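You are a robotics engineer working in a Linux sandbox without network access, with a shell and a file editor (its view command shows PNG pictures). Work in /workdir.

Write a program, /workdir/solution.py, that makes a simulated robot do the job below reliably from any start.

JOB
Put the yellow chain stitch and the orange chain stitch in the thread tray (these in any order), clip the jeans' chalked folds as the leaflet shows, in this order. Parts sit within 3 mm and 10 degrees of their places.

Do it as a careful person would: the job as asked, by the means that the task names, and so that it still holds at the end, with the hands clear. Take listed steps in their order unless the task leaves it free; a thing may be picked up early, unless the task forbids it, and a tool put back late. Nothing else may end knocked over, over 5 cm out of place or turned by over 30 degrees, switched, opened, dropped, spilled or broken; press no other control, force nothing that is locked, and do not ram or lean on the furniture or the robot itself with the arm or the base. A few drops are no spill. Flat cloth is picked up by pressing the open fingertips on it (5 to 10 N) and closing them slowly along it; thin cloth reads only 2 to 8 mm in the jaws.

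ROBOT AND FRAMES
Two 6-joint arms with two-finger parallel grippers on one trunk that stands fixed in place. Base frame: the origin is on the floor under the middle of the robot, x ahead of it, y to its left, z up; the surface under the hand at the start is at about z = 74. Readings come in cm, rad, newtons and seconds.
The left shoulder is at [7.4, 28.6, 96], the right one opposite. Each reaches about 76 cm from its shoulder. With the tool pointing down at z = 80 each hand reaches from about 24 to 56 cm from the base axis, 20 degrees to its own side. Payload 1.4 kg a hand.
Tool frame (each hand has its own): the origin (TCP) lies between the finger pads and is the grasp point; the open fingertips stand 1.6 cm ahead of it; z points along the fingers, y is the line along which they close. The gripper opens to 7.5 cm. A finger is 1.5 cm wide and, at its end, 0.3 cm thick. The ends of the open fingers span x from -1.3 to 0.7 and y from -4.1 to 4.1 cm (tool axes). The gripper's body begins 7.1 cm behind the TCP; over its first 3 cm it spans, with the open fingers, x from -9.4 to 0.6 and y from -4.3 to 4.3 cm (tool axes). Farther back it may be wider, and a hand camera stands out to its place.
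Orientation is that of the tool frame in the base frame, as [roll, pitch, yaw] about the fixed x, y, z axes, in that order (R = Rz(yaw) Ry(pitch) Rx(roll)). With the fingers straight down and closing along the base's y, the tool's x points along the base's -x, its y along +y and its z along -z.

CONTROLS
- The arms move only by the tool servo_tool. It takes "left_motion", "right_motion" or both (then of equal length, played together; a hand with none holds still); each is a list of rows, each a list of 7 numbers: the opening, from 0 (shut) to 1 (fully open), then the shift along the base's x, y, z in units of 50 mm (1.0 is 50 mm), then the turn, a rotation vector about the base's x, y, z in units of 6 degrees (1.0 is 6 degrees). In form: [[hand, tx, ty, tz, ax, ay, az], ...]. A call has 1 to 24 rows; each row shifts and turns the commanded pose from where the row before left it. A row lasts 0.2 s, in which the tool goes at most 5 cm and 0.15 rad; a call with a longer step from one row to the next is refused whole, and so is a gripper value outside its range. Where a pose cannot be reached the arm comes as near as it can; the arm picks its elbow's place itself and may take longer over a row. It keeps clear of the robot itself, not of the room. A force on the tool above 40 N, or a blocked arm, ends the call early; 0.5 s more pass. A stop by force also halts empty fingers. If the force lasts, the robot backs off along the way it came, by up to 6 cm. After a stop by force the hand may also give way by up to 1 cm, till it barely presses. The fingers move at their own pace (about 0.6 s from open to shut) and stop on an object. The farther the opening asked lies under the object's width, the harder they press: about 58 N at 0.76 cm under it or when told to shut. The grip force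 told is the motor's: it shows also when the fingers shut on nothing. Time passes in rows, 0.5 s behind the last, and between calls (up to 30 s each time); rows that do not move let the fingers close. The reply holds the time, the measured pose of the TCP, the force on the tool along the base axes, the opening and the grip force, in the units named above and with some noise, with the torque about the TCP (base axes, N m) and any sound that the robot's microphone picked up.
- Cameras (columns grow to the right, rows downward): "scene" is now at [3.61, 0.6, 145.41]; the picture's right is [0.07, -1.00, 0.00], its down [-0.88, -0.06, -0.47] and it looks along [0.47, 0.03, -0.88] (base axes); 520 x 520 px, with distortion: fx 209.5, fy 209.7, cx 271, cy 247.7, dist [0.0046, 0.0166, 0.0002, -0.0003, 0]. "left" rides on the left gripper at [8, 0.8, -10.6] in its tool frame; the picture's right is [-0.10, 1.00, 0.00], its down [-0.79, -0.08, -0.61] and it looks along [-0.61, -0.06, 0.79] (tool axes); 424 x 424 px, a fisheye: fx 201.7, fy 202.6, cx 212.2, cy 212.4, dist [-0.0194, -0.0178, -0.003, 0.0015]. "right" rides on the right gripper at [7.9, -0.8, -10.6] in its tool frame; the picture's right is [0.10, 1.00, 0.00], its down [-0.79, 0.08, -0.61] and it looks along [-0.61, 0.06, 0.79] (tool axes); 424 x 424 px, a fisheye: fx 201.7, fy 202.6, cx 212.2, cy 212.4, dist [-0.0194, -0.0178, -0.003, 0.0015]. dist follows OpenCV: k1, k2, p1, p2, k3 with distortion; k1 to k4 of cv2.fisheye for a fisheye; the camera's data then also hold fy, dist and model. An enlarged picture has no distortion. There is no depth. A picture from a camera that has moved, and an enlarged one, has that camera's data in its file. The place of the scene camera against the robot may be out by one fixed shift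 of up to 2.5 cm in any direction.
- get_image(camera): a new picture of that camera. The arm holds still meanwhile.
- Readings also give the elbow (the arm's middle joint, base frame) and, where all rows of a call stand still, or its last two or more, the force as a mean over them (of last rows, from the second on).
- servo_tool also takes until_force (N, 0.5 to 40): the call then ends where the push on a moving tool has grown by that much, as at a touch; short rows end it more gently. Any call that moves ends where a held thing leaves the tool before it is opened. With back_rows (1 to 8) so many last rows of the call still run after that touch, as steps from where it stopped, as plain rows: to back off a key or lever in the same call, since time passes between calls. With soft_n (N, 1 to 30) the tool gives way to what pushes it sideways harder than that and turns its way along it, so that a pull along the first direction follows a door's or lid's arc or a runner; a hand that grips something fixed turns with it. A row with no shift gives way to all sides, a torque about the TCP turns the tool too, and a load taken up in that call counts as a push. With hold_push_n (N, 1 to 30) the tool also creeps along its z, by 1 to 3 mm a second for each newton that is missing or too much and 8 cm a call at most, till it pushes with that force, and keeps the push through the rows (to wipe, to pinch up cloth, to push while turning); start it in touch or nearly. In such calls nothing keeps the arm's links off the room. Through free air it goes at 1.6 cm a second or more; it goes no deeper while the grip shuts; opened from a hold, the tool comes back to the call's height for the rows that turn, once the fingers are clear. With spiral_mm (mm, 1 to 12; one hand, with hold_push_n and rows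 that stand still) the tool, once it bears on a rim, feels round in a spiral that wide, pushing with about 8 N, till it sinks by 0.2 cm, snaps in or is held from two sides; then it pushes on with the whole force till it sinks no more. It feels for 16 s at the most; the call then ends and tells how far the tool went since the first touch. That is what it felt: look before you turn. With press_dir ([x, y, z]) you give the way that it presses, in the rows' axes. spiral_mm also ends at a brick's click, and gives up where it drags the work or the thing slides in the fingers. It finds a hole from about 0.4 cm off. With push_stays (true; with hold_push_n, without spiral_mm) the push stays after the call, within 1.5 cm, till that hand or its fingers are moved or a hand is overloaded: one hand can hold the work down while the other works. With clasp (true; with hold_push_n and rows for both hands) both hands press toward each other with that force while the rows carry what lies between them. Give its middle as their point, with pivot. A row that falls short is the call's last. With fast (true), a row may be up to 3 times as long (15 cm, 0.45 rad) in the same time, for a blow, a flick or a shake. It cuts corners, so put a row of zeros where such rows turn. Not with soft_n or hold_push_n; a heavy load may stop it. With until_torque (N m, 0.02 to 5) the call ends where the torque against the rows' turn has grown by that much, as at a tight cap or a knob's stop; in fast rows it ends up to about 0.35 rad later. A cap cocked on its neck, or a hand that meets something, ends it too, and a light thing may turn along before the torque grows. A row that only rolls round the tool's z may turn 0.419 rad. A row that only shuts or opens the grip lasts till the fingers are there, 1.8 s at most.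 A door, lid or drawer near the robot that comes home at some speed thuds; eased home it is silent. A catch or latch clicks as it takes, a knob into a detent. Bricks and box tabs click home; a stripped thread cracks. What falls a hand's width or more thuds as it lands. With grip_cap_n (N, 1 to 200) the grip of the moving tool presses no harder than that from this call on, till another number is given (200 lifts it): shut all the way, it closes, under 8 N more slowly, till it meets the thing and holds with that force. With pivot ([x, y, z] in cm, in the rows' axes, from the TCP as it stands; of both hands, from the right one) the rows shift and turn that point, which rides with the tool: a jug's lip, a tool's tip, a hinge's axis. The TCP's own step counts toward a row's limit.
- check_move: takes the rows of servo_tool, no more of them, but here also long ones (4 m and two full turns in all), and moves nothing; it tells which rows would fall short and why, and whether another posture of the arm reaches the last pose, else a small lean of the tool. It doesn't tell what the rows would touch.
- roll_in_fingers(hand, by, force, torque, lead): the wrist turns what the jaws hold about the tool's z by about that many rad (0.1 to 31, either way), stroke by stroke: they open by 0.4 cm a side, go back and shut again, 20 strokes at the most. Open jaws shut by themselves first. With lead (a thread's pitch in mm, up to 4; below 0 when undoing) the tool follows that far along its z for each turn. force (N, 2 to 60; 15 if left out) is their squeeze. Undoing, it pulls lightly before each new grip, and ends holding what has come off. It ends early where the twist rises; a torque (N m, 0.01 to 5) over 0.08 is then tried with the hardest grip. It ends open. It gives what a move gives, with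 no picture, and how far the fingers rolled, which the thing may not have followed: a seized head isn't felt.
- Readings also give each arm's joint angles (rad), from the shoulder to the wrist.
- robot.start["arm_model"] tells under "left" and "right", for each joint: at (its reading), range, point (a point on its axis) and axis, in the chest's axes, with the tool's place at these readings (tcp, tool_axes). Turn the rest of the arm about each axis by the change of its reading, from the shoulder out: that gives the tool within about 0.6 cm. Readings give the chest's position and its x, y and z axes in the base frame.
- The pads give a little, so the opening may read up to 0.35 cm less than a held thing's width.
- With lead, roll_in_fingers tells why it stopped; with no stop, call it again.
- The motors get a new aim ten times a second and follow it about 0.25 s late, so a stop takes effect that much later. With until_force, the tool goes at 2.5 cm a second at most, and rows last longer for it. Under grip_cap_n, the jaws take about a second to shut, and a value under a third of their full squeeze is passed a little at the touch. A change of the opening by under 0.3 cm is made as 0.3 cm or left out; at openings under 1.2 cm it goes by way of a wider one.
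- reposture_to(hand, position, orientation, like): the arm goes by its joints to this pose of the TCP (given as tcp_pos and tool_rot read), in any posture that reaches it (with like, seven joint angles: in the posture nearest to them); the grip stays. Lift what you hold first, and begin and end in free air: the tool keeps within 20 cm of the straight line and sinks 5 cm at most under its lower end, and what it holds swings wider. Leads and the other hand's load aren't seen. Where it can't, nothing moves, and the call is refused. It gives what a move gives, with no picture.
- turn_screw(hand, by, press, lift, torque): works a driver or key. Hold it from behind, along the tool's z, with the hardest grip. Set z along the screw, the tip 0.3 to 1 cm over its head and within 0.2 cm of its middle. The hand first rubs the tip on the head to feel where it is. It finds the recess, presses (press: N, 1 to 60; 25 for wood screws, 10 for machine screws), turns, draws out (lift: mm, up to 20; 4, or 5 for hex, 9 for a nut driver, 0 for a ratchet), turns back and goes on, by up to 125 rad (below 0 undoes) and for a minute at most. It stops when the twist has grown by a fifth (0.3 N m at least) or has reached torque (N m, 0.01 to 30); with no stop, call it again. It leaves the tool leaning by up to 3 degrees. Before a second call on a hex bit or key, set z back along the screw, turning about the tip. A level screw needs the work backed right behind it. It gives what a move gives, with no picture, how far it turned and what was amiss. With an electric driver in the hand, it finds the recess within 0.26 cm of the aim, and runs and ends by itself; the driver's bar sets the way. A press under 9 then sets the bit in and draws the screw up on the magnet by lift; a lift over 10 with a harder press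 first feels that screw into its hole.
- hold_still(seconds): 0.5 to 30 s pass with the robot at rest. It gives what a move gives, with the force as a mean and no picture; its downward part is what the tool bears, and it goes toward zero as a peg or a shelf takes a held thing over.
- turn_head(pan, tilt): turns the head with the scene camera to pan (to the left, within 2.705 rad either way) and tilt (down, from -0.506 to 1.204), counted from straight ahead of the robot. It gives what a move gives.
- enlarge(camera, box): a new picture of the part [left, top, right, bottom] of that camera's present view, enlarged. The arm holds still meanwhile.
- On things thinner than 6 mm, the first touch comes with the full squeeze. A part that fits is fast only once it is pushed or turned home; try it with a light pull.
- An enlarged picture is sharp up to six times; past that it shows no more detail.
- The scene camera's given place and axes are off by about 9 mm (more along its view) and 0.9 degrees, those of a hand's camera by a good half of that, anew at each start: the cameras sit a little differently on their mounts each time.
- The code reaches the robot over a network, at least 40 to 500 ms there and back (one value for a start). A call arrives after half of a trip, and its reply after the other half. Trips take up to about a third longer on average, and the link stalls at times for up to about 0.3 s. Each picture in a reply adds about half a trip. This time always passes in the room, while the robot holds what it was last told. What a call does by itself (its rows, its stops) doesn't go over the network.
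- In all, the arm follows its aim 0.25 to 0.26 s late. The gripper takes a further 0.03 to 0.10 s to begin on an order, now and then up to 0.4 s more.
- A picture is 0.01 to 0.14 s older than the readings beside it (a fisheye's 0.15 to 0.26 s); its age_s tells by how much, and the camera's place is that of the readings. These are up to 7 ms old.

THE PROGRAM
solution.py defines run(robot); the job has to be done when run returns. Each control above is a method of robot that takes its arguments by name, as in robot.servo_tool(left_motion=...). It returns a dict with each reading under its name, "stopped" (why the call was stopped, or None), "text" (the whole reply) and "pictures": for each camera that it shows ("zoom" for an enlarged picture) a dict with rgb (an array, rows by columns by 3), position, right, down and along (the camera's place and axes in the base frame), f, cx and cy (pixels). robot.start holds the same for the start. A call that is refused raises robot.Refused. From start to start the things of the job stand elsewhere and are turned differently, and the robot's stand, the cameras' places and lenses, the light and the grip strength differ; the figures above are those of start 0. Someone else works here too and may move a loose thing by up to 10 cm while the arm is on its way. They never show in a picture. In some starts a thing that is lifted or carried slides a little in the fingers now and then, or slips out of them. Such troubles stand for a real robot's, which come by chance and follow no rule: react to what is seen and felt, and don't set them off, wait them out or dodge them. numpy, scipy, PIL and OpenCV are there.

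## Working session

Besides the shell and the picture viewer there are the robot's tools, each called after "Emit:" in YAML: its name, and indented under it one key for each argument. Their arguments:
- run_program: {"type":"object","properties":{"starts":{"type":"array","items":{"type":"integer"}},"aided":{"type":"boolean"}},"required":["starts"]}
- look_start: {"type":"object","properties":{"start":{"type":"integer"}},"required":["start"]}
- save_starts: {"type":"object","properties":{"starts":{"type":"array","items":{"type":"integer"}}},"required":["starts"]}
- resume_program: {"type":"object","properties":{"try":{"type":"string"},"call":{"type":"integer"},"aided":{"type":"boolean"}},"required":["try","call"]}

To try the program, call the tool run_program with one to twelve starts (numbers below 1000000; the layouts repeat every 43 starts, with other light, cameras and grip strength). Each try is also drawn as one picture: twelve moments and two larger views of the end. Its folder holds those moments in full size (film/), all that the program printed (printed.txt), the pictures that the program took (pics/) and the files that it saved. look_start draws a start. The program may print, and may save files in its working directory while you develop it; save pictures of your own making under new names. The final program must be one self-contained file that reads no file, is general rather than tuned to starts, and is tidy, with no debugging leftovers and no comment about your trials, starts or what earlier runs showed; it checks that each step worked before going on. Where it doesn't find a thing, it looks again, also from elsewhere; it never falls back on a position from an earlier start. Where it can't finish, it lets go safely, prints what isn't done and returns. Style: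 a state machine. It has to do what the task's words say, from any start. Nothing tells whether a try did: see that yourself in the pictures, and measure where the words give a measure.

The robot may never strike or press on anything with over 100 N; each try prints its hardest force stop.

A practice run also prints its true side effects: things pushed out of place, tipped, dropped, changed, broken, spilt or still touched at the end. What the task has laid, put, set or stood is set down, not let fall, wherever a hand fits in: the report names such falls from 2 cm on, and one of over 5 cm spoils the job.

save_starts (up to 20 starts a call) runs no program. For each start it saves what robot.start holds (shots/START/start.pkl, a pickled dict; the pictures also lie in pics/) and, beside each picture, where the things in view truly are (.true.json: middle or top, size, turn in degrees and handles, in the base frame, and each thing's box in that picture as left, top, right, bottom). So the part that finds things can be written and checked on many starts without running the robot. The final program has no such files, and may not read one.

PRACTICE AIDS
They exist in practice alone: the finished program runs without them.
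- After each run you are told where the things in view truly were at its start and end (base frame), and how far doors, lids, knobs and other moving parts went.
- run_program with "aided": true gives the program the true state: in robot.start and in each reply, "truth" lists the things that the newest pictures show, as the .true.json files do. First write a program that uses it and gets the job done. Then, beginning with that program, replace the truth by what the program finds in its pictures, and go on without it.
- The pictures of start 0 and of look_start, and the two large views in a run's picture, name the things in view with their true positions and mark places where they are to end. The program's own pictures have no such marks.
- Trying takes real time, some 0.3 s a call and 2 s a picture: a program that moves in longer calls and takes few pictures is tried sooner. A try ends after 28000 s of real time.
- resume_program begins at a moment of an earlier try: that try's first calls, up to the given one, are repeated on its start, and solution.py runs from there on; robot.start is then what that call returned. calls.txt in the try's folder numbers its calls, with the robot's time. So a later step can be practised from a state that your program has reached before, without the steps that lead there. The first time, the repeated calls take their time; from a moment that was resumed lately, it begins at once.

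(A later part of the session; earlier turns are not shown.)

```bash
cd /workdir; ls; ls src runs; wc -l src/*; cat src/a_geometry.py
```

```text
all.pkl
am.py
ba0.pkl
ba0.py
body.py
cal0.py
fit0.py
kin.py
lib0.py
lib1.py
m1.png
m2.png
m_l.png
m_r.png
m_scene.png
mont.py
off.py
ov.py
pics
resid.py
runs
runs_004_start0.pkl
runs_004_start0_b.pkl
runs_004_start3.pkl
runs_004_start3_b.pkl
shots
solution.py
src
start0
t1.py
t2.py
t3.py
th0.pkl
th0.txt
th3.pkl
runs:
002_start0
003_start0
004_start0
004_start3
005_start0
006_start0
007_start0
008_start0
009_start0
010_start0
011_start6

src:
a_geometry.py
b_view.py
c_arm.py
d_terrain.py
dev_survey.py
  121 src/a_geometry.py
  244 src/b_view.py
  236 src/c_arm.py
   56 src/d_terrain.py
   81 src/dev_survey.py
  738 total
"""Pull two chain stitches out of a pair of jeans, lay them in the tray, then clip the chalked folds.

Lengths are in cm. Poses are 4x4 matrices in the board frame: x and y count from the middle of
the board (+y towards the tray), z from the floor. The board's printed grid and the jeans' marks
locate every picture, and these located pictures calibrate the arms as the job goes on.
"""
import itertools
from collections import namedtuple

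import cv2
import numpy as np
from scipy.ndimage import gaussian_filter1d
from scipy.optimize import least_squares
from scipy.spatial.transform import Rotation

# ---------------------------------------------------------------- shapes of the things

TABLE_Z, MAT_Z, JEANS_Z = 74.0, 74.9, 77.7
MAT_HALF = (16.5, 36.5)
GRID_PITCH = (1.946, 1.974)
RACKS = ((12.0, -25.0), (9.0, -32.0))             # half length along x, y
RACK_TOP = 76.1
TRAY_Y, TRAY_HALF, TRAY_FLOOR, TRAY_RIM = 30.0, (13.1, 6.0), 75.3, 77.1
JEANS_HALF_OUTLINE = ((0, -9.3), (2.5, -18), (15, -18), (15.3, -4), (15, 3), (13.5, 11), (13.4, 15))
JEANS_OUTLINE = JEANS_HALF_OUTLINE + tuple((-x, y) for x, y in JEANS_HALF_OUTLINE[:0:-1])
FOLDS = ((0.0, -8.0, 14.3, 79.6), (7.8, 4.0, 14.3, 78.9), (-7.8, 4.0, 14.3, 78.9))   # x, y from, y to, top
SEAM_X, SEAM_ENDS = 1.1, (-8.3, 10.65)
THREAD_LENGTH = 26.0
CLIP_SIZE = {'red': np.array([1.5, 1.1, 4.6]), 'green': np.array([1.3, 1.1, 3.6])}   # along slot, across, up
MARKS = {'red': [(0.0, 12.0 - 4.21 * k) for k in range(5)],
         'green': [(x, y) for x in (7.8, -7.8) for y in (12.2, 7.3)]}

FINGER_PROFILE = ((1.6, 0.25), (-0.4, 0.65), (-2.4, 1.4), (-5.4, 2.9), (-7.1, 2.9))   # tool z, thickness
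FINGER_FRONT = 0.65                               # tool x of the fingers' edge that faces the camera
FULL_OPENING = 7.5
UP = np.array([0.0, 0.0, 1.0])


# ---------------------------------------------------------------- poses

def turn(vector):
    """Rotation matrices for rotation vectors of any batch shape."""
    vector = np.asarray(vector, float)
    return Rotation.from_rotvec(vector.reshape(-1, 3).copy()).as_matrix().reshape(vector.shape + (3,))


def rigid(rotation=np.eye(3), position=(0, 0, 0)):
    position = np.asarray(position, float)
    pose = np.zeros(np.broadcast_shapes(rotation.shape[:-2], position.shape[:-1]) + (4, 4))
    pose[..., :3, :3], pose[..., :3, 3], pose[..., 3, 3] = rotation, position, 1
    return pose


def planar(place):
    """Poses for places (x, y, yaw)."""
    place = np.asarray(place, float)
    return rigid(turn(place * UP), place * (1, 1, 0))


def inverse(pose):
    return np.linalg.inv(pose)


def apply(pose, points):
    """Points (n, 3) carried by poses (..., 4, 4)."""
    return np.asarray(points, float) @ pose[..., :3, :3].swapaxes(-1, -2) + pose[..., None, :3, 3]


def nudge(pose, step):
    """The pose shifted by step[:3] and turned about its own origin by step[3:]."""
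    step = np.asarray(step, float)
    return rigid(turn(step[..., 3:]) @ pose[..., :3, :3], pose[..., :3, 3] + step[..., :3])


def gap(goal, pose):
    """The step that nudges pose onto goal."""
    rotation = goal[..., :3, :3] @ pose[..., :3, :3].swapaxes(-1, -2)
    vector = Rotation.from_matrix(rotation.reshape(-1, 3, 3)).as_rotvec().reshape(rotation.shape[:-1])
    return np.concatenate([goal[..., :3, 3] - pose[..., :3, 3], vector], -1)


def raised(pose, height):
    return rigid(position=np.multiply.outer(height, UP)) @ pose


def pointing(heading, tilt):
    """Tool rotation whose fingers lean from straight down by tilt towards heading (degrees)."""
    return (turn(np.multiply.outer(np.radians(heading), UP))
            @ turn(np.multiply.outer(np.radians(tilt), (0, -1, 0))) @ np.diag([-1.0, 1, -1]))


def dot(a, b):
    return (a * b).sum(-1)


def length(vector):
    return np.linalg.norm(vector, axis=-1)


def lattice(*axes):
    return np.stack(np.meshgrid(*axes, indexing='ij'), -1).reshape(-1, len(axes)).astype(float)


def corners(half):
    return lattice(*[(-h, h) for h in half])


def hand_parts(opening):
    """Point clouds (tool frame) of the hand's convex parts that the hand's camera can see."""
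    depths, thickness = np.array(FINGER_PROFILE[::-1]).T
    parts = []
    for side in (-1, 1):
        for levels in ((1.6, 1.0, 0.3, -0.4), (-0.4, -1.4, -2.4), (-2.4, -3.9, -5.4, -7.1)):
            parts.append(np.array([
                (x, side * (opening / 2 + y), z) for z in levels
                for x in np.linspace(FINGER_FRONT, z - 1.85, 2 + int((1.6 - z) * 0.7))
                for y in (0, np.interp(z, depths, thickness))]))
    parts.append(lattice(np.linspace(-9.4, 0.6, 6), np.linspace(-4.5, 4.5, 7), (-7.1, -10.1)))
    parts.append(lattice((-8.5, -4.4, -0.3), (-4, 0, 4), (-10.1, -15, -20, -25)))
    return parts
```

```bash
cd /workdir; cat src/b_view.py
```

```text
# ---------------------------------------------------------------- pictures and where they were taken

class View:
    """A picture with its lens and the camera's pose."""

    def __init__(self, picture, pose):
        self.picture, self.pose = picture, pose
        self.rgb = picture['rgb'].astype(np.float32)
        self.log = np.log(cv2.GaussianBlur(self.rgb, (0, 0), 0.7) + 10)
        self.fisheye = picture.get('model') == 'fisheye'
        self.centre = np.array([picture['cx'], picture['cy']]) - 0.5
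        self.clear = np.ones(self.rgb.shape[:2], np.float32)        # 1 where the picture shows the room
        if self.fisheye:
            self.clear[length(np.indices(self.clear.shape).T - self.centre) > len(self.clear) / 2 - 6] = 0

    def project(self, points, pose=None):
        x, y, z = np.moveaxis(apply(inverse(self.pose if pose is None else pose), points), -1, 0)
        lens = self.picture
        if self.fisheye:
            radius = np.hypot(x, y) + 1e-9
            angle = np.arctan2(radius, z)
            bend = np.polyval([*lens['dist'][::-1], 1], np.minimum(angle, 1.2) ** 2)
            scale = angle * bend / radius
        else:
            scale = 1 / np.maximum(z, 0.1)
        return np.stack([lens['f'] * x * scale, lens.get('fy', lens['f']) * y * scale], -1) + self.centre

    def pixels_per_cm(self, point):
        offset = apply(inverse(self.pose), [point])[0]
        return self.picture['f'] / (length(offset) if self.fisheye else max(offset[2], 1))

    def paint(self, image, points, value, pose=None):
        """Fill the outline of a convex body."""
        pixels = np.clip(self.project(points, pose), -2000, 2000)
        cv2.fillConvexPoly(image, cv2.convexHull(np.round(pixels * 8).astype(np.int32)), value, shift=3)

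    def hide_hand(self, opening, eye):
        for part in hand_parts(opening):
            self.paint(self.clear, part, 0, eye)
        self.clear = cv2.erode(self.clear, np.ones((5, 5)), borderValue=0)

    def shows(self, points, pose=None):
        return sample(self.clear, self.project(points, pose)) > 0.99


def sample(image, pixels):
    """Image values at pixels (..., 2); zero outside the image."""
    count = pixels.size // 2
    flat = np.zeros((count // 1024 + 1, 1024, 2), np.float32)
    flat.reshape(-1, 2)[:count] = np.clip(pixels, -1e4, 1e4).reshape(-1, 2)
    values = cv2.remap(image, flat, None, cv2.INTER_LINEAR).reshape((-1,) + image.shape[2:])
    return values[:count].reshape(pixels.shape[:-1] + image.shape[2:])


def reported_pose(picture):
    axes = np.array([picture['right'], picture['down'], picture['along']], float).T
    return rigid(Rotation.from_matrix(axes).as_matrix(), picture['position'])


def along(segments, z, spacing):
    """Points on level segments, and the normals to their right."""
    points, normals = [], []
    for a, b in np.array(segments, float):
        count = max(1, round(length(b - a) / spacing))
        points += [(*(a + (b - a) * (k + 0.5) / count), z) for k in range(count)]
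        normals += [np.array([b[1] - a[1], a[0] - b[0], 0]) / length(b - a)] * count
    return np.array(points), np.array(normals)


def ring(polygon):
    return list(zip(polygon, polygon[1:] + polygon[:1]))


def rectangle(half_x, half_y, x=0.0, y=0.0):
    return [(x + half_x, y - half_y), (x + half_x, y + half_y), (x - half_x, y + half_y), (x - half_x, y - half_y)]


BRIGHT, RED, BLUE = np.full(3, 1 / 3), np.array([1.0, 0, 0]), np.array([-0.5, -0.5, 1])

# Outlines for a rough search, each in its thing's frame: points, normals, the colour that grows along them.
OUTLINES = {'board': (*along(ring(rectangle(*MAT_HALF)), MAT_Z, 2.5), BRIGHT * 2),
            'jeans': (*along(ring(JEANS_OUTLINE), MAT_Z + 1.4, 2.5), BLUE * -6),
            'tray': (*along(ring(rectangle(*TRAY_HALF)), TRAY_RIM - 1, 2.5), BRIGHT * -2)}

# Lines for the exact fit: a step grows along the normal, a ridge is a bright line; width in cm.
Lines = namedtuple('Lines', 'points normals colour is_ridge width contrast on_jeans')
RIM = Lines(*along(ring(rectangle(*MAT_HALF)), MAT_Z, 0.5), RED, False, 0.03, 0.04, False)
GRID = Lines(*along([((k * GRID_PITCH[0], -35.5), (k * GRID_PITCH[0], 35.5)) for k in range(-8, 9)]
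                    + [((-15.5, k * GRID_PITCH[1]), (15.5, k * GRID_PITCH[1])) for k in range(-18, 19)], MAT_Z, 0.5),
             BRIGHT, True, 0.05, 0.008, False)
WAISTBAND = Lines(*along([((a, 11.22), (b, 11.22)) for a, b in ((-12, -9), (-6.8, -2), (2, 6.8), (9, 12))],
                         JEANS_Z - 0.05, 0.15), BRIGHT, False, 0.2, 0.04, True)
CHALK = Lines(*along([((a, y), (a + 1.2, y)) for a in (-3, 1.8) for y in (12.0, 3.47, -0.53)], JEANS_Z - 0.05, 0.1),
              BRIGHT, True, 0.35, 0.03, True)
SEAMS = Lines(*along([((1.37, -8), (1.37, 10.4)), ((-1.37, 10.4), (-1.37, -8))], JEANS_Z, 0.25),
              BRIGHT, False, 0.1, 0.02, True)


def search_outlines(view, frames, poses_for, spread):
    """Cross-entropy search for the parameters whose camera pose best fits the things' outlines.

    frames gives each thing's pose by name. Returns the parameters, and the mean contrast across the
    outlines that are in sight (1 at best).
    """
    def contrast(poses):
        total, seen = 0, 0
        for name, frame in frames.items():
            points, normals, _ = OUTLINES[name]
            for reach in (0.7, 1.5, 3.0):
                inner, outer = (sample(images[name], view.project(apply(frame, points + normals * d), poses))
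                                for d in (-reach, reach))
                valid = inner[..., 1] * outer[..., 1] > 0.99
                total = total + (np.tanh(outer[..., 0] - inner[..., 0]) * valid).sum(-1)
                seen = seen + valid.sum(-1)
        return total, seen

    images = {name: np.dstack([view.log @ OUTLINES[name][2], view.clear]).astype(np.float32) for name in frames}
    random = np.random.default_rng(0)
    mean, covariance = np.zeros(len(spread)), np.diag(np.square(spread))
    for count in [1500] + [400] * 11:
        trials = random.multivariate_normal(mean, covariance, count)
        score = contrast(poses_for(trials))[0] - length(trials / spread) ** 2
        best = trials[np.argsort(score)[-30:]]
        mean, covariance = best.mean(0), 0.3 * covariance + np.cov(best.T)
    total, seen = contrast(poses_for(mean))
    return mean, total / max(seen, 60)


def unobstructed(view, lines, frames):
    """Which points of the lines the camera should see."""
    points = apply(frames['jeans'], lines.points) if lines.on_jeans else lines.points
    visible, camera = view.shows(points), view.pose[:3, 3]
    if lines is SEAMS:
        visible &= dot(camera - points, lines.normals) > -0.1 * (camera[2] - JEANS_Z)
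    if not lines.on_jeans:
        for share in (0.1, 0.6):
            ray = points + (camera - points) * share * (JEANS_Z - MAT_Z) / (camera[2] - MAT_Z)
            visible &= (np.abs(apply(inverse(frames['jeans']), ray)[:, :2] - (0, -1.5)) > (15.3, 16.6)).any(1)
            visible &= (np.abs(apply(inverse(frames['tray']), ray)[:, :2]) > TRAY_HALF).any(1)
    return visible


def find_lines(view, lines, frames, reach):
    """Look across each visible line point, reach samples to both sides, for the line itself.

    Returns the points, the pixels where they were found, the pixel normals per unit of noise, the
    weights, and the number of points that were looked for.
    """
    visible = unobstructed(view, lines, frames)
    frame = frames['jeans' if lines.on_jeans else 'board']
    own, normals = lines.points[visible], lines.normals[visible]
    pixels = view.project(apply(frame, own))
    tangent = view.project(apply(frame, own + 0.01 * np.cross(UP, normals))) - pixels
    tangent /= length(tangent)[:, None] + 1e-12
    across = tangent[:, ::-1] * (-1, 1)
    scale = dot(view.project(apply(frame, own + 0.01 * normals)) - pixels, across) * 100
    across *= (np.sign(scale) * np.maximum(0.5, np.abs(scale) * lines.width / 3))[:, None]
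    offsets = np.arange(-reach - 10, reach + 11)
    tracks = pixels[:, None] + offsets[:, None] * across[:, None]
    colours = sum(sample(view.rgb, tracks + k * tangent[:, None]) for k in range(-2, 3)) / 5 + 8
    profile = colours @ lines.colour
    profile /= profile.mean(1, keepdims=True)
    if lines.is_ridge:
        response = gaussian_filter1d(profile, 1.5, 1) - gaussian_filter1d(profile, 5, 1)
    else:
        response = gaussian_filter1d(profile, 2, 1, order=1)
    peak = response[:, 10:-10].argmax(1) + 10
    before, top, after = (response[np.arange(len(own)), peak + k] for k in (-1, 0, 1))
    found = (top > lines.contrast) & (top >= before) & (top >= after)
    found &= np.abs(scale) > (1.5 / lines.width if lines.on_jeans else 2)
    found &= (sample(view.clear, tracks[:, [5, -6]]) > 0.99).all(1)
    if lines is GRID and found.any():
        tint = colours.mean(1) / colours.mean((1, 2))[:, None]
        found &= (length(tint - np.median(tint, 0)) < 0.08) & (np.ptp(profile, axis=1) < 0.5)
    shift = offsets[peak] + 0.5 * (before - after) / np.minimum(before - 2 * top + after, -1e-9)
    pixels = pixels + shift[:, None] * across
    return (own[found], pixels[found], (across / dot(across, across)[:, None])[found],
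            np.minimum(top / (3 * lines.contrast), 1)[found], len(own))


Fix = namedtuple('Fix', 'pose jeans information good')


def fit_lines(views, prior, frames, jeans_spread):
    """Refine the common camera pose of the views, and the jeans' place, on the lines they show.

    prior and jeans_spread are the standard deviations of the present pose and of the jeans' x, y and yaw.
    """
    def misfit(sightings, step):
        pose, frame = nudge(start, step[:6]), frames['jeans'] @ planar(step[6:])
        return np.concatenate([
            dot(view.project(apply(frame, points) if lines.on_jeans else points, pose) - pixels, normals)
            for view, lines, points, pixels, normals, _, _ in sightings])

    start, step = views[0].pose, np.zeros(9)
    stiffness = np.diag(np.r_[prior, jeans_spread] ** -2.0)
    everything = (RIM, GRID, WAISTBAND, CHALK, SEAMS)
    for chosen, kinds, reach, noise in ((views[:1], (RIM, WAISTBAND), 20, 8), (views[:1], everything, 9, 4),
                                        (views, everything, 7, 2), (views, everything, 4, 1.2)):
        present = dict(frames, jeans=frames['jeans'] @ planar(step[6:]))
        sightings = [(view, lines, *find_lines(view, lines, present, reach)) for view in chosen for lines in kinds]
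        weights = np.concatenate([s[5] for s in sightings]) / 8
        for _ in range(5):
            errors = misfit(sightings, step)
            slopes = np.stack([misfit(sightings, step + 1e-4 * e) - errors for e in np.eye(9)], 1) * 1e4
            weighted = slopes.T * weights / (noise * (1 + (errors / noise) ** 2)) ** 2
            information = weighted @ slopes
            step = step - np.linalg.solve(information + stiffness, weighted @ errors + stiffness @ step)
        for view in views:
            view.pose = nudge(start, step[:6])

    hits = np.split(np.abs(errors) < 1.5, np.cumsum([len(s[2]) for s in sightings])[:-1])
    rim_hits = sum(h.sum() for h, s in zip(hits, sightings) if s[1] is RIM)
    rim_sought = sum(s[6] for s in sightings if s[1] is RIM)
    good = sum(map(np.sum, hits)) > max(60, 0.5 * len(errors)) and rim_hits >= 0.35 * rim_sought - 10
    camera_only = information[:6, :6] - information[:6, 6:] @ np.linalg.solve(
        (information + stiffness)[6:, 6:], information[6:, :6])
    return Fix(views[0].pose, frames['jeans'] @ planar(step[6:]), camera_only, good)


def find_fingertips(view, eye, opening):
    """The middle between the open fingertips in the camera's frame, from an enlarged picture."""
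    grey = cv2.GaussianBlur(view.rgb, (0, 0), 1).mean(2)
    tips = np.array([(FINGER_FRONT, side * (opening + FINGER_PROFILE[0][1]) / 2, FINGER_PROFILE[0][0])
                     for side in (-1, 1)])
    scale = view.picture['f'] / length(tips[0] - eye[:3, 3])
    rays = []
    for column, row in view.project(tips, eye).astype(int):
        top, left = max(0, row - int(1.5 * scale)), max(0, column - int(2 * scale))
        window = grey[top:row + int(2.5 * scale), left:column + int(2 * scale)]
        dark, light = np.percentile(window[-len(window) // 5:], 10), np.median(window[:len(window) // 2])
        _, labels, stats, _ = cv2.connectedComponentsWithStats((window < (dark + light) / 2).astype(np.uint8))
        if light < 1.6 * dark + 10 or len(stats) < 2:
            return None
        rows, columns = np.nonzero(labels == 1 + stats[1:, cv2.CC_STAT_AREA].argmax())
        end = rows < rows.min() + 0.15 * scale
        if rows.min() == 0 or np.ptp(columns[end]) > 0.6 * scale:
            return None
        rays.append(np.r_[(left + columns[end].mean(), top + rows.min() - 0.5) - view.centre, view.picture['f']])
    span = (tips[1] - tips[0]) @ eye[:3, :3]
    near, far = np.linalg.lstsq(np.stack([-rays[0], rays[1]], 1), span, rcond=None)[0]
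    return (near * rays[0] + far * rays[1]) / 2
```

```bash
cd /workdir; cat src/c_arm.py src/d_terrain.py
```

```text
# ---------------------------------------------------------------- an arm and its calibration

class Kinematics:
    """Closed-form joint angles, axes and room to spare for tool poses as the motors read them."""

    def __init__(self, model, chest):
        moving = [k for k, axis in enumerate(model['axis']) if length(axis) > 0.5]
        points = np.array(model['point'])[moving] + chest
        tool = rigid(np.array(model['tool_axes']).T, np.add(model['tcp'], chest))
        wrist = points[5] + tool[:3, 2] * dot(points[4] - points[5], tool[:3, 2])
        self.base = np.array([*points[0, :2], points[1, 2]])
        self.offset = length(points[1] - self.base)
        self.links = length(np.diff([*points[1:4], wrist], axis=0))
        self.wrist = apply(inverse(tool), [wrist])
        ranges = np.array(model['range'])[moving]
        self.limits = ranges - ranges.mean(1, keepdims=True)
        self.reference = (tool, *self.solve(tool)[:3])
        self.limits[1:4] = (ranges + (self.reference[1] - np.array(model['at'])[moving])[:, None])[1:4]
        self.limits[2, 0] = 0.2

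    def solve(self, tool):
        """Joint angles, points on the joints' axes, the axes, and how far the arm is from straight."""
        upper, fore, hand = self.links
        wrist, x, z = apply(tool, self.wrist)[..., 0, :], tool[..., :3, 0], tool[..., :3, 2]
        outward = (wrist - self.base) * (1, 1, 0)
        outward /= length(outward)[..., None]
        sideways = np.cross(UP, outward)

        def direction(angle):
            return np.sin(angle)[..., None] * outward + np.cos(angle)[..., None] * UP

        pitch = np.arctan2(dot(z, outward), z[..., 2]) % (2 * np.pi)
        swivel = np.cross(direction(pitch), sideways)
        shoulder, carpus = self.base + self.offset * outward, wrist - hand * direction(pitch)
        span = length(carpus - shoulder)
        bend = np.arccos(np.clip((span ** 2 - upper ** 2 - fore ** 2) / (2 * upper * fore), -1, 1))
        lean = (np.arctan2(dot(carpus - shoulder, outward), (carpus - shoulder)[..., 2])
                - np.arctan2(fore * np.sin(bend), upper + fore * np.cos(bend)))
        angles = np.stack([np.arctan2(outward[..., 1], outward[..., 0]), lean, bend, pitch - lean - bend,
                           np.arcsin(np.clip(dot(z, sideways), -1, 1)),
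                           np.arctan2(dot(np.cross(-swivel, x), z), dot(-swivel, x))], -1)
        points = np.broadcast_arrays(self.base, shoulder, shoulder + upper * direction(lean), carpus, wrist, wrist)
        axes = np.broadcast_arrays(UP, sideways, sideways, sideways, swivel, z)
        return angles, np.stack(points, -2), np.stack(axes, -2), upper + fore - span

    def slack(self, tool):
        """Distance to the nearest limit of reach, roughly in cm; negative where out of reach."""
        angles, _, _, stretch = self.solve(tool)
        room = np.minimum(angles - self.limits[:, 0], self.limits[:, 1] - angles)[..., [0, 1, 3, 4, 5]].min(-1)
        return np.minimum(np.minimum(stretch, 15 * room), 15 * (self.limits[2, 1] - angles[..., 2])) - 0.3

    def forward(self, angles):
        """The tool's pose for these angles, each kept within its range."""
        tool, known, points, axes = self.reference
        return self.swing(tool, points, axes, np.clip(angles, *(self.limits + (0.015, -0.015)).T) - known)

    def within_reach(self, tool):
        return np.where(self.slack(tool)[..., None, None] > 0, tool, self.forward(self.solve(tool)[0]))

    @staticmethod
    def swing(tool, points, axes, change):
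        """The tool's pose once the joints have turned by change."""
        rotations = turn(axes * change[..., None])
        joints = rigid(rotations, points - (rotations @ points[..., None])[..., 0])
        for k in range(5, -1, -1):
            tool = joints[..., k, :, :] @ tool
        return tool


class Calibration:
    """Maps the poses that the motors read to true poses in the board frame.

    The unknowns are the joints' offsets, their sag per cm of the hand's lever, the stand of the arm
    and the seat of the camera. What they leave unexplained in the last picture is applied near it.
    """
    SPREAD = np.repeat([0.05, 0.0006, 2.5, 0.5, 0.004, 0.015, 0.6, 0.01], [6, 6, 2, 1, 2, 1, 3, 3])
    PLAY = np.repeat([0.1, 0.004], 3)             # scatter of a single pose about the model
    TIPS = [(FINGER_FRONT, 0, FINGER_PROFILE[0][0])]

    def __init__(self, kinematics, nominal_eye):
        self.kinematics, self.nominal_eye = kinematics, nominal_eye
        self.tips = []
        self.reset(np.eye(4))

    def reset(self, board):
        self.stand = inverse(board) @ rigid(position=self.kinematics.base)
        self.values, self.covariance = np.zeros(24), np.eye(24)
        self.sightings, self.last, self.rest = [], np.eye(4), np.zeros(6)

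    def eye(self, values=None):
        return nudge(self.nominal_eye, (self.values if values is None else values)[18:])

    def model(self, read, values):
        _, points, axes, _ = self.kinematics.solve(read)
        lever = dot(np.cross(UP, apply(read, [(-3.5, 0, -11)]) - points), axes)
        tool = self.kinematics.swing(read, points, axes, values[:6] + values[6:12] * lever)
        return nudge(self.stand, values[12:18]) @ rigid(position=-self.kinematics.base) @ tool

    def true(self, read):
        distance = length(gap(read, self.last) / np.repeat([12, 0.5], 3))
        return nudge(self.model(read, self.values), np.multiply.outer(np.exp(-distance ** 2), self.rest))

    def read(self, true):
        to_base = rigid(position=self.kinematics.base) @ inverse(self.stand)
        read = to_base @ true
        for _ in range(4):
            read = nudge(read, gap(to_base @ true, to_base @ self.true(read)))
        return read

    def uncertainty(self, read):
        """Standard deviation of the camera's pose that the model gives for this reading."""
        poses = np.array([self.model(read, values) @ self.eye(values)
                          for values in self.values + 1e-3 * np.eye(25, 24) * self.SPREAD])
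        slopes = gap(poses[:24], poses[24]).T * 1e3
        return np.hypot(np.sqrt(np.diag(slopes @ self.covariance @ slopes.T)), 1.5 * self.PLAY)

    def learn(self, read, fix):
        covariance = np.linalg.inv(fix.information + np.diag((100 * self.PLAY) ** -2)) + np.diag(self.PLAY ** 2)
        self.sightings.append((read, fix.pose, np.linalg.inv(np.linalg.cholesky(covariance))))
        reads, cameras, whitening = map(np.array, zip(*self.sightings))

        def misfit(scaled):
            values = scaled * self.SPREAD
            errors = (whitening @ gap(cameras, self.model(reads, values) @ self.eye(values))[..., None])[..., 0]
            errors /= (1 + dot(errors, errors)[:, None] / 16) ** 0.25
            tips = (apply(inverse(self.eye(values)), self.TIPS)[0] - np.median(self.tips, 0)) / 0.02 if self.tips else []
            return np.r_[errors.ravel(), tips, scaled]

        result = least_squares(misfit, self.values / self.SPREAD, max_nfev=8)
        self.values, self.covariance = result.x * self.SPREAD, np.linalg.inv(result.jac.T @ result.jac)
        self.last, self.rest = read, gap(fix.pose @ inverse(self.eye()), self.model(read, self.values))


def straight(start, goal, pace=1.0):
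    """Poses along a straight move, about pace cm apart; the start itself is left out."""
    step = gap(goal, start)
    count = max(1, int(np.ceil(max(length(step[:3]) / pace, length(step[3:]) / 0.1))))
    return nudge(start, np.linspace(0, 1, count + 1)[1:, None] * step)


class Blocked(Exception):
    """A move did not get where it was meant to."""


class Arm:
    """Moves one hand. Its methods take true poses; the rows sent to the robot are worked out from them."""

    def __init__(self, robot, side):
        self.robot, self.side, self.readings = robot, side, robot.start
        self.kinematics = Kinematics(robot.start['arm_model'][side], robot.start['chest position'])
        eye = inverse(self.reading()) @ reported_pose(robot.start['pictures'][side])
        self.calibration = Calibration(self.kinematics, eye)
        self.command, self.opening = self.reading(), self.width()
        self.parked = False

    def reading(self):
        rotation = Rotation.from_euler('xyz', self.readings[self.side + '_tool_rot']).as_matrix()
        return rigid(rotation, self.readings[self.side + '_tcp_pos'])

    def width(self):
        return self.readings[self.side + '_grip_width']

    def pose(self):
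        return self.calibration.true(self.reading())

    def slack(self, poses):
        return self.kinematics.slack(self.calibration.read(poses))

    def play(self, commands, **options):
        """Send commanded poses, one a row. Raises Blocked where the arm stops or stays far behind."""
        self.parked = False
        for first in range(0, len(commands), 24):
            chunk = np.array([self.command, *commands[first:first + 24]])
            steps = gap(chunk[1:], chunk[:-1]) / np.repeat([5, np.radians(6)], 3)
            rows = [[min(self.opening / FULL_OPENING, 1.0), *map(float, step)] for step in steps]
            self.readings = self.robot.servo_tool(**{self.side + '_motion': rows}, **options)
            self.command = chunk[-1]
            lag = gap(self.command, self.reading())
            if self.readings['stopped'] or length(lag[:3]) > 2.5 or length(lag[3:]) > 0.15:
                self.command = self.reading()
                raise Blocked(self.readings['stopped'] or 'the hand stayed behind')

    def grip(self, opening, **options):
        self.opening = opening
        self.play([self.command] * 2, **options)

    def wait(self, seconds):
        self.readings = self.robot.hold_still(seconds=seconds)

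    def glide(self, goal, pace=1.0):
        """Move straight."""
        path = self.kinematics.within_reach(straight(self.command, self.calibration.read(goal), pace))
        self.play([*path, path[-1]])

    def settle(self, goal, tolerance=0.06, axes=(1, 1, 1)):
        """Lead the command past the goal until friction lets the hand arrive. Tells whether it did."""
        target = self.calibration.read(goal)
        for attempt in range(6):
            error = gap(target, self.reading())[:3] * axes
            if length(error) < tolerance or attempt == 5:
                break
            command = rigid(position=error) @ self.command
            if length(gap(command, target)[:3] * axes) > 1.0:
                break
            self.play([command] * 2)
        return length(error) < 2 * tolerance

    def arc(self, start, goal):
        """Commands for a swing by the joints that sags no lower than the straight line."""
        first, last = self.kinematics.solve(np.array([start, goal]))[0]
        share = np.linspace(0, 1, 41)[:, None]
        path = self.kinematics.forward(first + share * (last - first))
        steps = gap(path[1:], path[:-1])
        count = 2 + int(60 * max(length(steps[:, :3]).max() / 3.6, length(steps[:, 3:]).max() / 0.12))
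        share = np.linspace(0, 1, count + 1)[1:, None]
        share = share ** 2 * (3 - 2 * share)
        path = self.kinematics.forward(first + share * (last - first))
        floor = start[2, 3] + share[:, 0] * (goal[2, 3] - start[2, 3])
        return self.kinematics.within_reach(raised(path, np.maximum(0, floor - path[:, 2, 3])))

    def travel(self, goal, clearance):
        """Go up, across and down to goal, no higher than needed. clearance rates a path of true poses."""
        start, goal = self.command, self.kinematics.within_reach(self.calibration.read(goal))
        for level in min(start[2, 3], goal[2, 3]) + np.arange(0, 30):
            a, b = (self.kinematics.within_reach(raised(pose, max(0, level - pose[2, 3]))) for pose in (start, goal))
            across = self.arc(a, b)
            if clearance(self.calibration.true(np.array([a, *across]))) > 1.2:
                break
        path = list(across)
        if length(gap(a, start)) > 0.01:
            path = [*self.kinematics.within_reach(straight(start, a, 1.5)), a] + path
        if length(gap(b, goal)) > 0.01:
            path += [b, *self.kinematics.within_reach(straight(b, goal, 1.5))]
        self.play(path + [goal])


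# ---------------------------------------------------------------- what stands in the way

class Terrain:
    """Height maps of the table: ground is what a clip stands on, solid is all that a hand must clear."""
    CELL, CORNER, SHAPE = 0.25, np.array([-80.0, -100.0]), (560, 800)

    def __init__(self, frames, base, clips=()):
        self.ground = np.full(self.SHAPE, TABLE_Z, np.float32)
        self.fill(self.ground, rectangle(MAT_HALF[0] + 0.5, MAT_HALF[1] + 0.5), MAT_Z)
        self.fill(self.ground, rectangle(*TRAY_HALF), TRAY_FLOOR, frames['tray'])
        self.fill(self.ground, JEANS_OUTLINE, JEANS_Z, frames['jeans'])
        self.fixed = self.ground.copy()
        for half, y in RACKS:
            self.fill(self.fixed, rectangle(half, 0.15, y=y), RACK_TOP)
        self.fill(self.fixed, rectangle(*TRAY_HALF), TRAY_RIM, frames['tray'])
        self.fixed[self.cells(rectangle(*np.subtract(TRAY_HALF, 0.9)), frames['tray'])] = TRAY_FLOOR
        for x, first, last, top in FOLDS:
            self.fill(self.fixed, rectangle(0.15, (last - first) / 2, x, (first + last) / 2), top, frames['jeans'])
        self.solid = self.fixed.copy()
        self.fill(self.solid, rectangle(12, 46, 4), 86, base)                  # the slab that carries the arms
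        self.fill(self.solid, rectangle(15, 45, 35, 25), 101)                  # the leaflet behind the board
        self.fill(self.solid, rectangle(70, 15, -10, -79), 200)                # the wall on the right
        for clip in clips:
            points = apply(clip.pose, corners(clip.size / 2))
            self.fill(self.solid, cv2.convexHull(np.float32(points[:, :2]))[:, 0], points[:, 2].max())
        self.grown = {}

    def cells(self, polygon, frame):
        points = apply(frame, np.c_[polygon, np.zeros(len(polygon))])[:, :2]
        mask = np.zeros(self.SHAPE, np.uint8)
        cv2.fillPoly(mask, [np.round((points - self.CORNER)[:, ::-1] / self.CELL * 8).astype(np.int32)], 1, shift=3)
        return mask > 0

    def fill(self, heights, polygon, z, frame=np.eye(4)):
        np.maximum(heights, z, out=heights, where=self.cells(polygon, frame))

    def height(self, heights, points):
        index = np.clip(np.round((points[..., :2] - self.CORNER) / self.CELL), 0, np.subtract(self.SHAPE, 1)).astype(int)
        return heights[index[..., 0], index[..., 1]]

    def clearance(self, poses, points, margin):
        """For each pose, the least height of the points over whatever lies within margin beside them."""
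        if margin not in self.grown:
            size = 2 * round(margin / self.CELL) + 1
            self.grown[margin] = cv2.dilate(self.solid, cv2.getStructuringElement(cv2.MORPH_ELLIPSE, (size, size)))
        points = apply(poses, points)
        return (points[..., 2] - self.height(self.grown[margin], points)).min(-1)


def hand_points(arm, opening):
    """Points (tool frame) on the fingers, the hand's body, the camera and its stalk."""
    eye = arm.calibration.eye()
    camera = apply(eye, lattice((-1.8, 0, 1.8), (-1.8, 0, 1.8), (-2.5, 0.5)))
    return np.vstack([*hand_parts(opening), camera, np.linspace(eye[:3, 3], (0, 0, -13), 6)])
```

```bash
cd /workdir; cat src/dev_survey.py; cat runs/011_start6/printed.txt
```

```text
import pickle
np.set_printoptions(precision=2,suppress=True,linewidth=220)
DEG=np.r_[1,1,1,[57.3]*3]
class Spy:
    def __init__(s,robot):
        s.r=robot;s.start=robot.start;s.Refused=robot.Refused;s.n=0;s.truth={};s.calls=0;s.t=0
    def __getattr__(s,name):
        def f(**k):
            r=getattr(s.r,name)(**k);s.calls+=1;s.t=r.get('time_s',s.t)
            for p in r.get('pictures',{}).values(): p['n']=s.n;s.n+=1
            if 'truth' in r: s.truth=r['truth']
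            extra=[l for l in r['text'].split('\n') if not l.startswith(('left_','right_','chest','head','time_s','left joints','right joints'))]
            if name=='servo_tool' and (extra or r['stopped']): print('   !!',s.calls,r['stopped'],extra)
            return r
        return f
class J:
    def __init__(self,robot):
        self.robot=robot;self.arms={s:Arm(robot,s) for s in('left','right')}
        self.frames={'board':np.eye(4),'jeans':np.eye(4),'tray':planar((0,TRAY_Y,0))};self.base=np.eye(4);self.log=[]
    def enlarge(self,camera,view,points):
        px=view.project(points);n=len(view.rgb)
        half=np.clip(np.ptp(px,axis=0).max()/2,n/12,n*.4);c=np.clip((px.max(0)+px.min(0))/2,half,n-half)
        return View(self.robot.enlarge(camera=camera,box=[int(v) for v in(*(c-half),*(c+half))])['pictures']['zoom'],view.pose)
    def save(self,tag,views,**k):
        self.log.append(dict(tag=tag,n=[v.picture['n'] for v in views],pose=views[0].pose,base=self.base,truth=self.robot.truth,**k));pickle.dump(self.log,open('log.pkl','wb'))
    def look(self,arm,focus=None,radius=4,tag=''):
        read,cal=arm.reading(),arm.calibration;sd=cal.uncertainty(read);g=cal.model(read,cal.values)@cal.eye()
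        V=[View(self.robot.get_image(camera=arm.side)['pictures'][arm.side],g)];V[0].hide_hand(arm.width(),cal.eye());q=0
        if sd[:3].max()+20*sd[3:].max()>.9:
            m,q=search_outlines(V[0],self.frames,lambda d:nudge(g,d),sd*1.2);V[0].pose=nudge(g,m)
        if focus is not None:
            V.append(self.enlarge(arm.side,V[0],focus+radius*np.r_[np.eye(3),-np.eye(3)]));V[1].hide_hand(arm.width(),cal.eye())
        f=fit_lines(V,sd,self.frames,[.03,.03,.001])
        if f.good: cal.learn(read,f);self.frames['jeans']=f.jeans
        print(self.robot.calls,arm.side,tag,'q%.2f'%q,'pred',gap(f.pose,g)*DEG,'rest',cal.rest*DEG,'jeans',(gap(f.jeans,np.eye(4))*DEG)[[0,1,5]],f.good)
        self.save(tag,V,eye=cal.eye(),w=arm.width(),side=arm.side,read=read,good=f.good)
        return V
    def go(self,arm,goal):
        T=Terrain(self.frames,self.base);T.solid[:]=np.maximum(T.solid,80.5);P=hand_points(arm,arm.opening)
        arm.travel(goal,lambda p:T.clearance(p,P,1.0).min())
    def park(self,arm):
        s=1 if arm.side=='left' else -1
        goal=rigid(pointing(30*s,15),(28,43*s,101));p=arm.arc(arm.command,goal);arm.play([*p,goal])
    def viewpoint(self,arm,point,heading,tilt,distance):
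        H=lattice(np.arange(-120,121,10),np.arange(-10,41,5),[distance-3,distance,distance+3])
        R=pointing(H[:,0],H[:,1]);eye=arm.calibration.eye()[:3,3]
        P=rigid(R,point-(R@(eye+H[:,2:]*np.array([-.26,0,.966]))[...,None])[...,0])
        T=Terrain(self.frames,self.base)
        cost=((H-(heading,tilt,distance))/(20,10,3))**2;cost=cost.sum(1)+1e3*(arm.slack(P)<.5)+1e3*(T.clearance(P,hand_points(arm,arm.opening),1.)<4)
        return P[cost.argmin()]
def run(robot):
    robot=Spy(robot);j=J(robot);L,R=j.arms['left'],j.arms['right']
    for a in(L,R): j.park(a)
    robot.turn_head(pan=0,tilt=1.05)
    p=robot.get_image(camera='scene')['pictures']['scene'];cam=reported_pose(p);v=View(p,cam)
    z=j.enlarge('scene',v,lattice((20,70),(-60,50),(75,)))
    m,q=search_outlines(z,j.frames,lambda d:inverse(planar(d+(43,0,0)))@cam,np.array([10,12,.1]))
    board=planar(m+(43,0,0));j.base=inverse(board);z.pose=j.base@cam
    z2=j.enlarge('scene',z,lattice((-20,20),(-58,-15),(76,)))
    f=fit_lines([z,z2],np.repeat([1.5,.02],3),j.frames,[.03,.03,.001])
    print('board',m+(43,0,0),q,[t['centre'] for t in robot.truth if 'board' in t['name']],f.good,gap(f.pose,j.base@cam)*DEG);j.save('scene',[z,z2])
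    B=[np.array(t['centre'])*(1,1,0) for t in robot.truth if 'board' in t['name']][0]
    clips=[(t['name'],np.array(t['centre'])-B) for t in robot.truth if 'clip' in t['name']]
    for name in('jeans','tray'):
        print(name,search_outlines(z,{name:np.eye(4)},lambda d:inverse(j.frames[name]@planar(d))@z.pose,np.array([6,6,.3])))
    for arm,tour in((L,[((0,20),0,10,28),((0,18),-60,10,24),((0,20),40,25,22),((0,8),-20,30,22),((0,16),-90,15,20)]),
                    (R,[((0,-26),0,10,28),((0,-30),60,10,24),((0,-30),-60,20,24),((-3,-20),30,30,22),((0,0),80,20,22)])):
        arm.calibration.reset(board)
        for xy,h,t,d in tour:
            j.go(arm,j.viewpoint(arm,np.array([*xy,75]),h,t,d));V=j.look(arm,np.array([*xy,75]),10,'tour')
            eye=arm.calibration.eye();tz=j.enlarge(arm.side,View(V[0].picture,eye),lattice((.65,),(-5.5,5.5),(1.6,)))
            tips=find_fingertips(tz,eye,arm.width());j.save('tips',[tz],eye=eye,w=arm.width(),side=arm.side)
            print('   tips',tips,apply(inverse(eye),Calibration.TIPS)[0],arm.width())
            if tips is not None: arm.calibration.tips.append(tips)
        if arm is L:
            j.go(L,j.viewpoint(L,np.array([0,15,77]),-70,10,17));j.look(L,np.array([0,15,77]),5,'thread');j.park(L)
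    R.opening=2.6
    for name,c in clips[2:]:
        for h in(-20,50):
            j.go(R,j.viewpoint(R,c,h,10,19));j.look(R,c,3.5,'clip')
    print('time',robot.t)
board [35.93 -8.89  0.01] 0.5301727235433419 [[35.5, -9.0, 75.0]] True [ 1.07  0.62 -1.48 -0.53  0.22 -0.19]
jeans (array([-0.3 ,  0.12, -0.  ]), np.float64(0.8987001117907072))
tray (array([ 0.58, -0.68,  0.  ]), np.float64(0.6998324500189887))
10 left tour q0.57 pred [ 0.47  0.62 -0.11 -0.97  1.04 -0.02] rest [ 0.    0.   -0.   -0.01  0.01 -0.  ] jeans [ 0.   -0.01 -0.  ] True
   tips None [-0.19 -1.59 14.1 ] 7.51
14 left tour q0.00 pred [ 0.23 -0.17  0.03  0.27 -0.01  0.01] rest [ 0.01 -0.   -0.01  0.05  0.    0.  ] jeans [ 0.   -0.02  0.  ] True
   tips None [-0.43 -1.54 14.1 ] 7.51
19 left tour q0.00 pred [ 0.01  0.03 -0.    0.2   0.    0.01] rest [ 0.    0.01  0.01  0.05 -0.02  0.  ] jeans [-0.   -0.02  0.  ] True
   tips [-0.38 -1.45 13.79] [-0.41 -1.56 14.07] 7.51
23 left tour q0.00 pred [ 0.12  0.05 -0.03  0.26 -0.01 -0.14] rest [ 0.    0.01  0.01  0.05 -0.02  0.  ] jeans [ 0.   -0.02  0.  ] False
   tips None [-0.41 -1.56 14.07] 7.51
27 left tour q0.00 pred [-0.04 -0.15  0.05  0.28 -0.07 -0.12] rest [ 0.01  0.04  0.01  0.14 -0.01 -0.09] jeans [-0.   -0.02  0.  ] True
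   tips None [-0.38 -1.44 13.8 ] 7.51
31 left thread q0.00 pred [ 0.08  0.1   0.06  0.1   0.06 -0.1 ] rest [ 0.02  0.08  0.01  0.07  0.04 -0.09] jeans [-0.   -0.02  0.  ] True
36 right tour q0.67 pred [ 1.19  0.71 -0.23  0.9  -0.73 -2.24] rest [ 0.    0.   -0.    0.01 -0.   -0.01] jeans [-0.   -0.02  0.  ] True
   tips [-0.23 -2.16 13.48] [ 0.06 -1.77 14.17] 7.51
40 right tour q0.72 pred [-0.51  0.6   0.05 -0.09  0.16  0.19] rest [ 0.03  0.03 -0.   -0.03 -0.01  0.06] jeans [-0.   -0.02  0.  ] True
   tips [ 1.56 -2.74 13.4 ] [-0.23 -2.16 13.48] 7.51
45 right tour q0.00 pred [ 0.05  0.12  0.02  0.17 -0.24  0.03] rest [ 0.53  0.21 -0.08 -0.01  0.09  0.24] jeans [-0.   -0.02  0.  ] True
   tips [-0.21 -2.15 13.51] [ 0.65 -2.45 13.45] 7.51
49 right tour q0.00 pred [-0.24 -0.07 -0.32 -0.68 -0.13 -0.11] rest [-0.02 -0.16  0.02 -0.16 -0.02 -0.23] jeans [-0.   -0.02  0.  ] True
   tips [-1.56 -3.62 17.44] [-0.21 -2.16 13.49] 7.51
53 right tour q0.00 pred [-0.01 -0.35 -0.17 -0.37 -0.08 -0.3 ] rest [ 0.01 -0.05 -0.19 -0.14 -0.27 -0.23] jeans [ 0.   -0.02  0.  ] True
   tips None [-0.22 -2.44 13.51] 7.51
57 right clip q0.00 pred [-0.05  0.17  0.01  0.13 -0.05  0.24] rest [-0.03  0.17 -0.    0.1  -0.05  0.2 ] jeans [ 0.   -0.02  0.  ] True
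60 right clip q0.00 pred [-0.04 -0.09 -0.03 -0.16 -0.15 -0.15] rest [ 0.   -0.11 -0.03 -0.12 -0.11 -0.12] jeans [ 0.   -0.02  0.  ] True
63 right clip q0.00 pred [-0.03  0.18  0.04  0.12  0.07  0.21] rest [-0.03  0.17  0.01  0.1   0.05  0.17] jeans [ 0.   -0.02  0.  ] True
66 right clip q0.00 pred [-0.03 -0.13 -0.05 -0.14 -0.09 -0.11] rest [-0.   -0.13 -0.05 -0.12 -0.07 -0.09] jeans [ 0.   -0.02  0.  ] True
69 right clip q0.00 pred [-0.04  0.19  0.04  0.15 -0.06  0.16] rest [-0.03  0.17  0.02  0.14 -0.05  0.13] jeans [ 0.   -0.02  0.  ] True
72 right clip q0.00 pred [-0.07 -0.16 -0.03 -0.16 -0.13 -0.04] rest [-0.04 -0.15 -0.03 -0.14 -0.11 -0.03] jeans [ 0.   -0.02  0.  ] True
75 right clip q0.00 pred [-0.08  0.02  0.03  0.32 -0.18  0.03] rest [-0.03  0.03  0.02  0.25 -0.15  0.03] jeans [ 0.   -0.02  0.  ] True
78 right clip q0.00 pred [-0.04 -0.18  0.01 -0.2  -0.14 -0.15] rest [-0.01 -0.15 -0.01 -0.13 -0.11 -0.14] jeans [ 0.   -0.02  0.  ] True
81 right clip q0.00 pred [-0.11  0.03 -0.1   0.06 -0.13 -0.03] rest [-0.07  0.03 -0.07  0.05 -0.14 -0.03] jeans [ 0.   -0.02  0.  ] True
84 right clip q0.00 pred [-0.01 -0.16 -0.08 -0.09 -0.09  0.  ] rest [ 0.01 -0.14 -0.07 -0.08 -0.06  0.  ] jeans [ 0.   -0.02  0.  ] True
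87 right clip q0.00 pred [-0.13  0.14  0.07  0.1  -0.03  0.1 ] rest [-0.1   0.14  0.05  0.1  -0.04  0.09] jeans [ 0.   -0.02  0.  ] True
91 right clip q0.00 pred [-0.06 -0.17 -0.04 -0.03 -0.02 -0.03] rest [-0.05 -0.15 -0.03 -0.03 -0.03 -0.02] jeans [ 0.   -0.02  0.  ] True
94 right clip q0.00 pred [-0.04  0.06  0.01  0.21  0.01  0.06] rest [-0.03  0.1   0.    0.19  0.01  0.06] jeans [ 0.   -0.02  0.  ] True
97 right clip q0.00 pred [ 0.01 -0.16 -0.06 -0.03 -0.07 -0.03] rest [ 0.02 -0.15 -0.06 -0.03 -0.06 -0.03] jeans [ 0.   -0.02  0.  ] True
time 149.5
```

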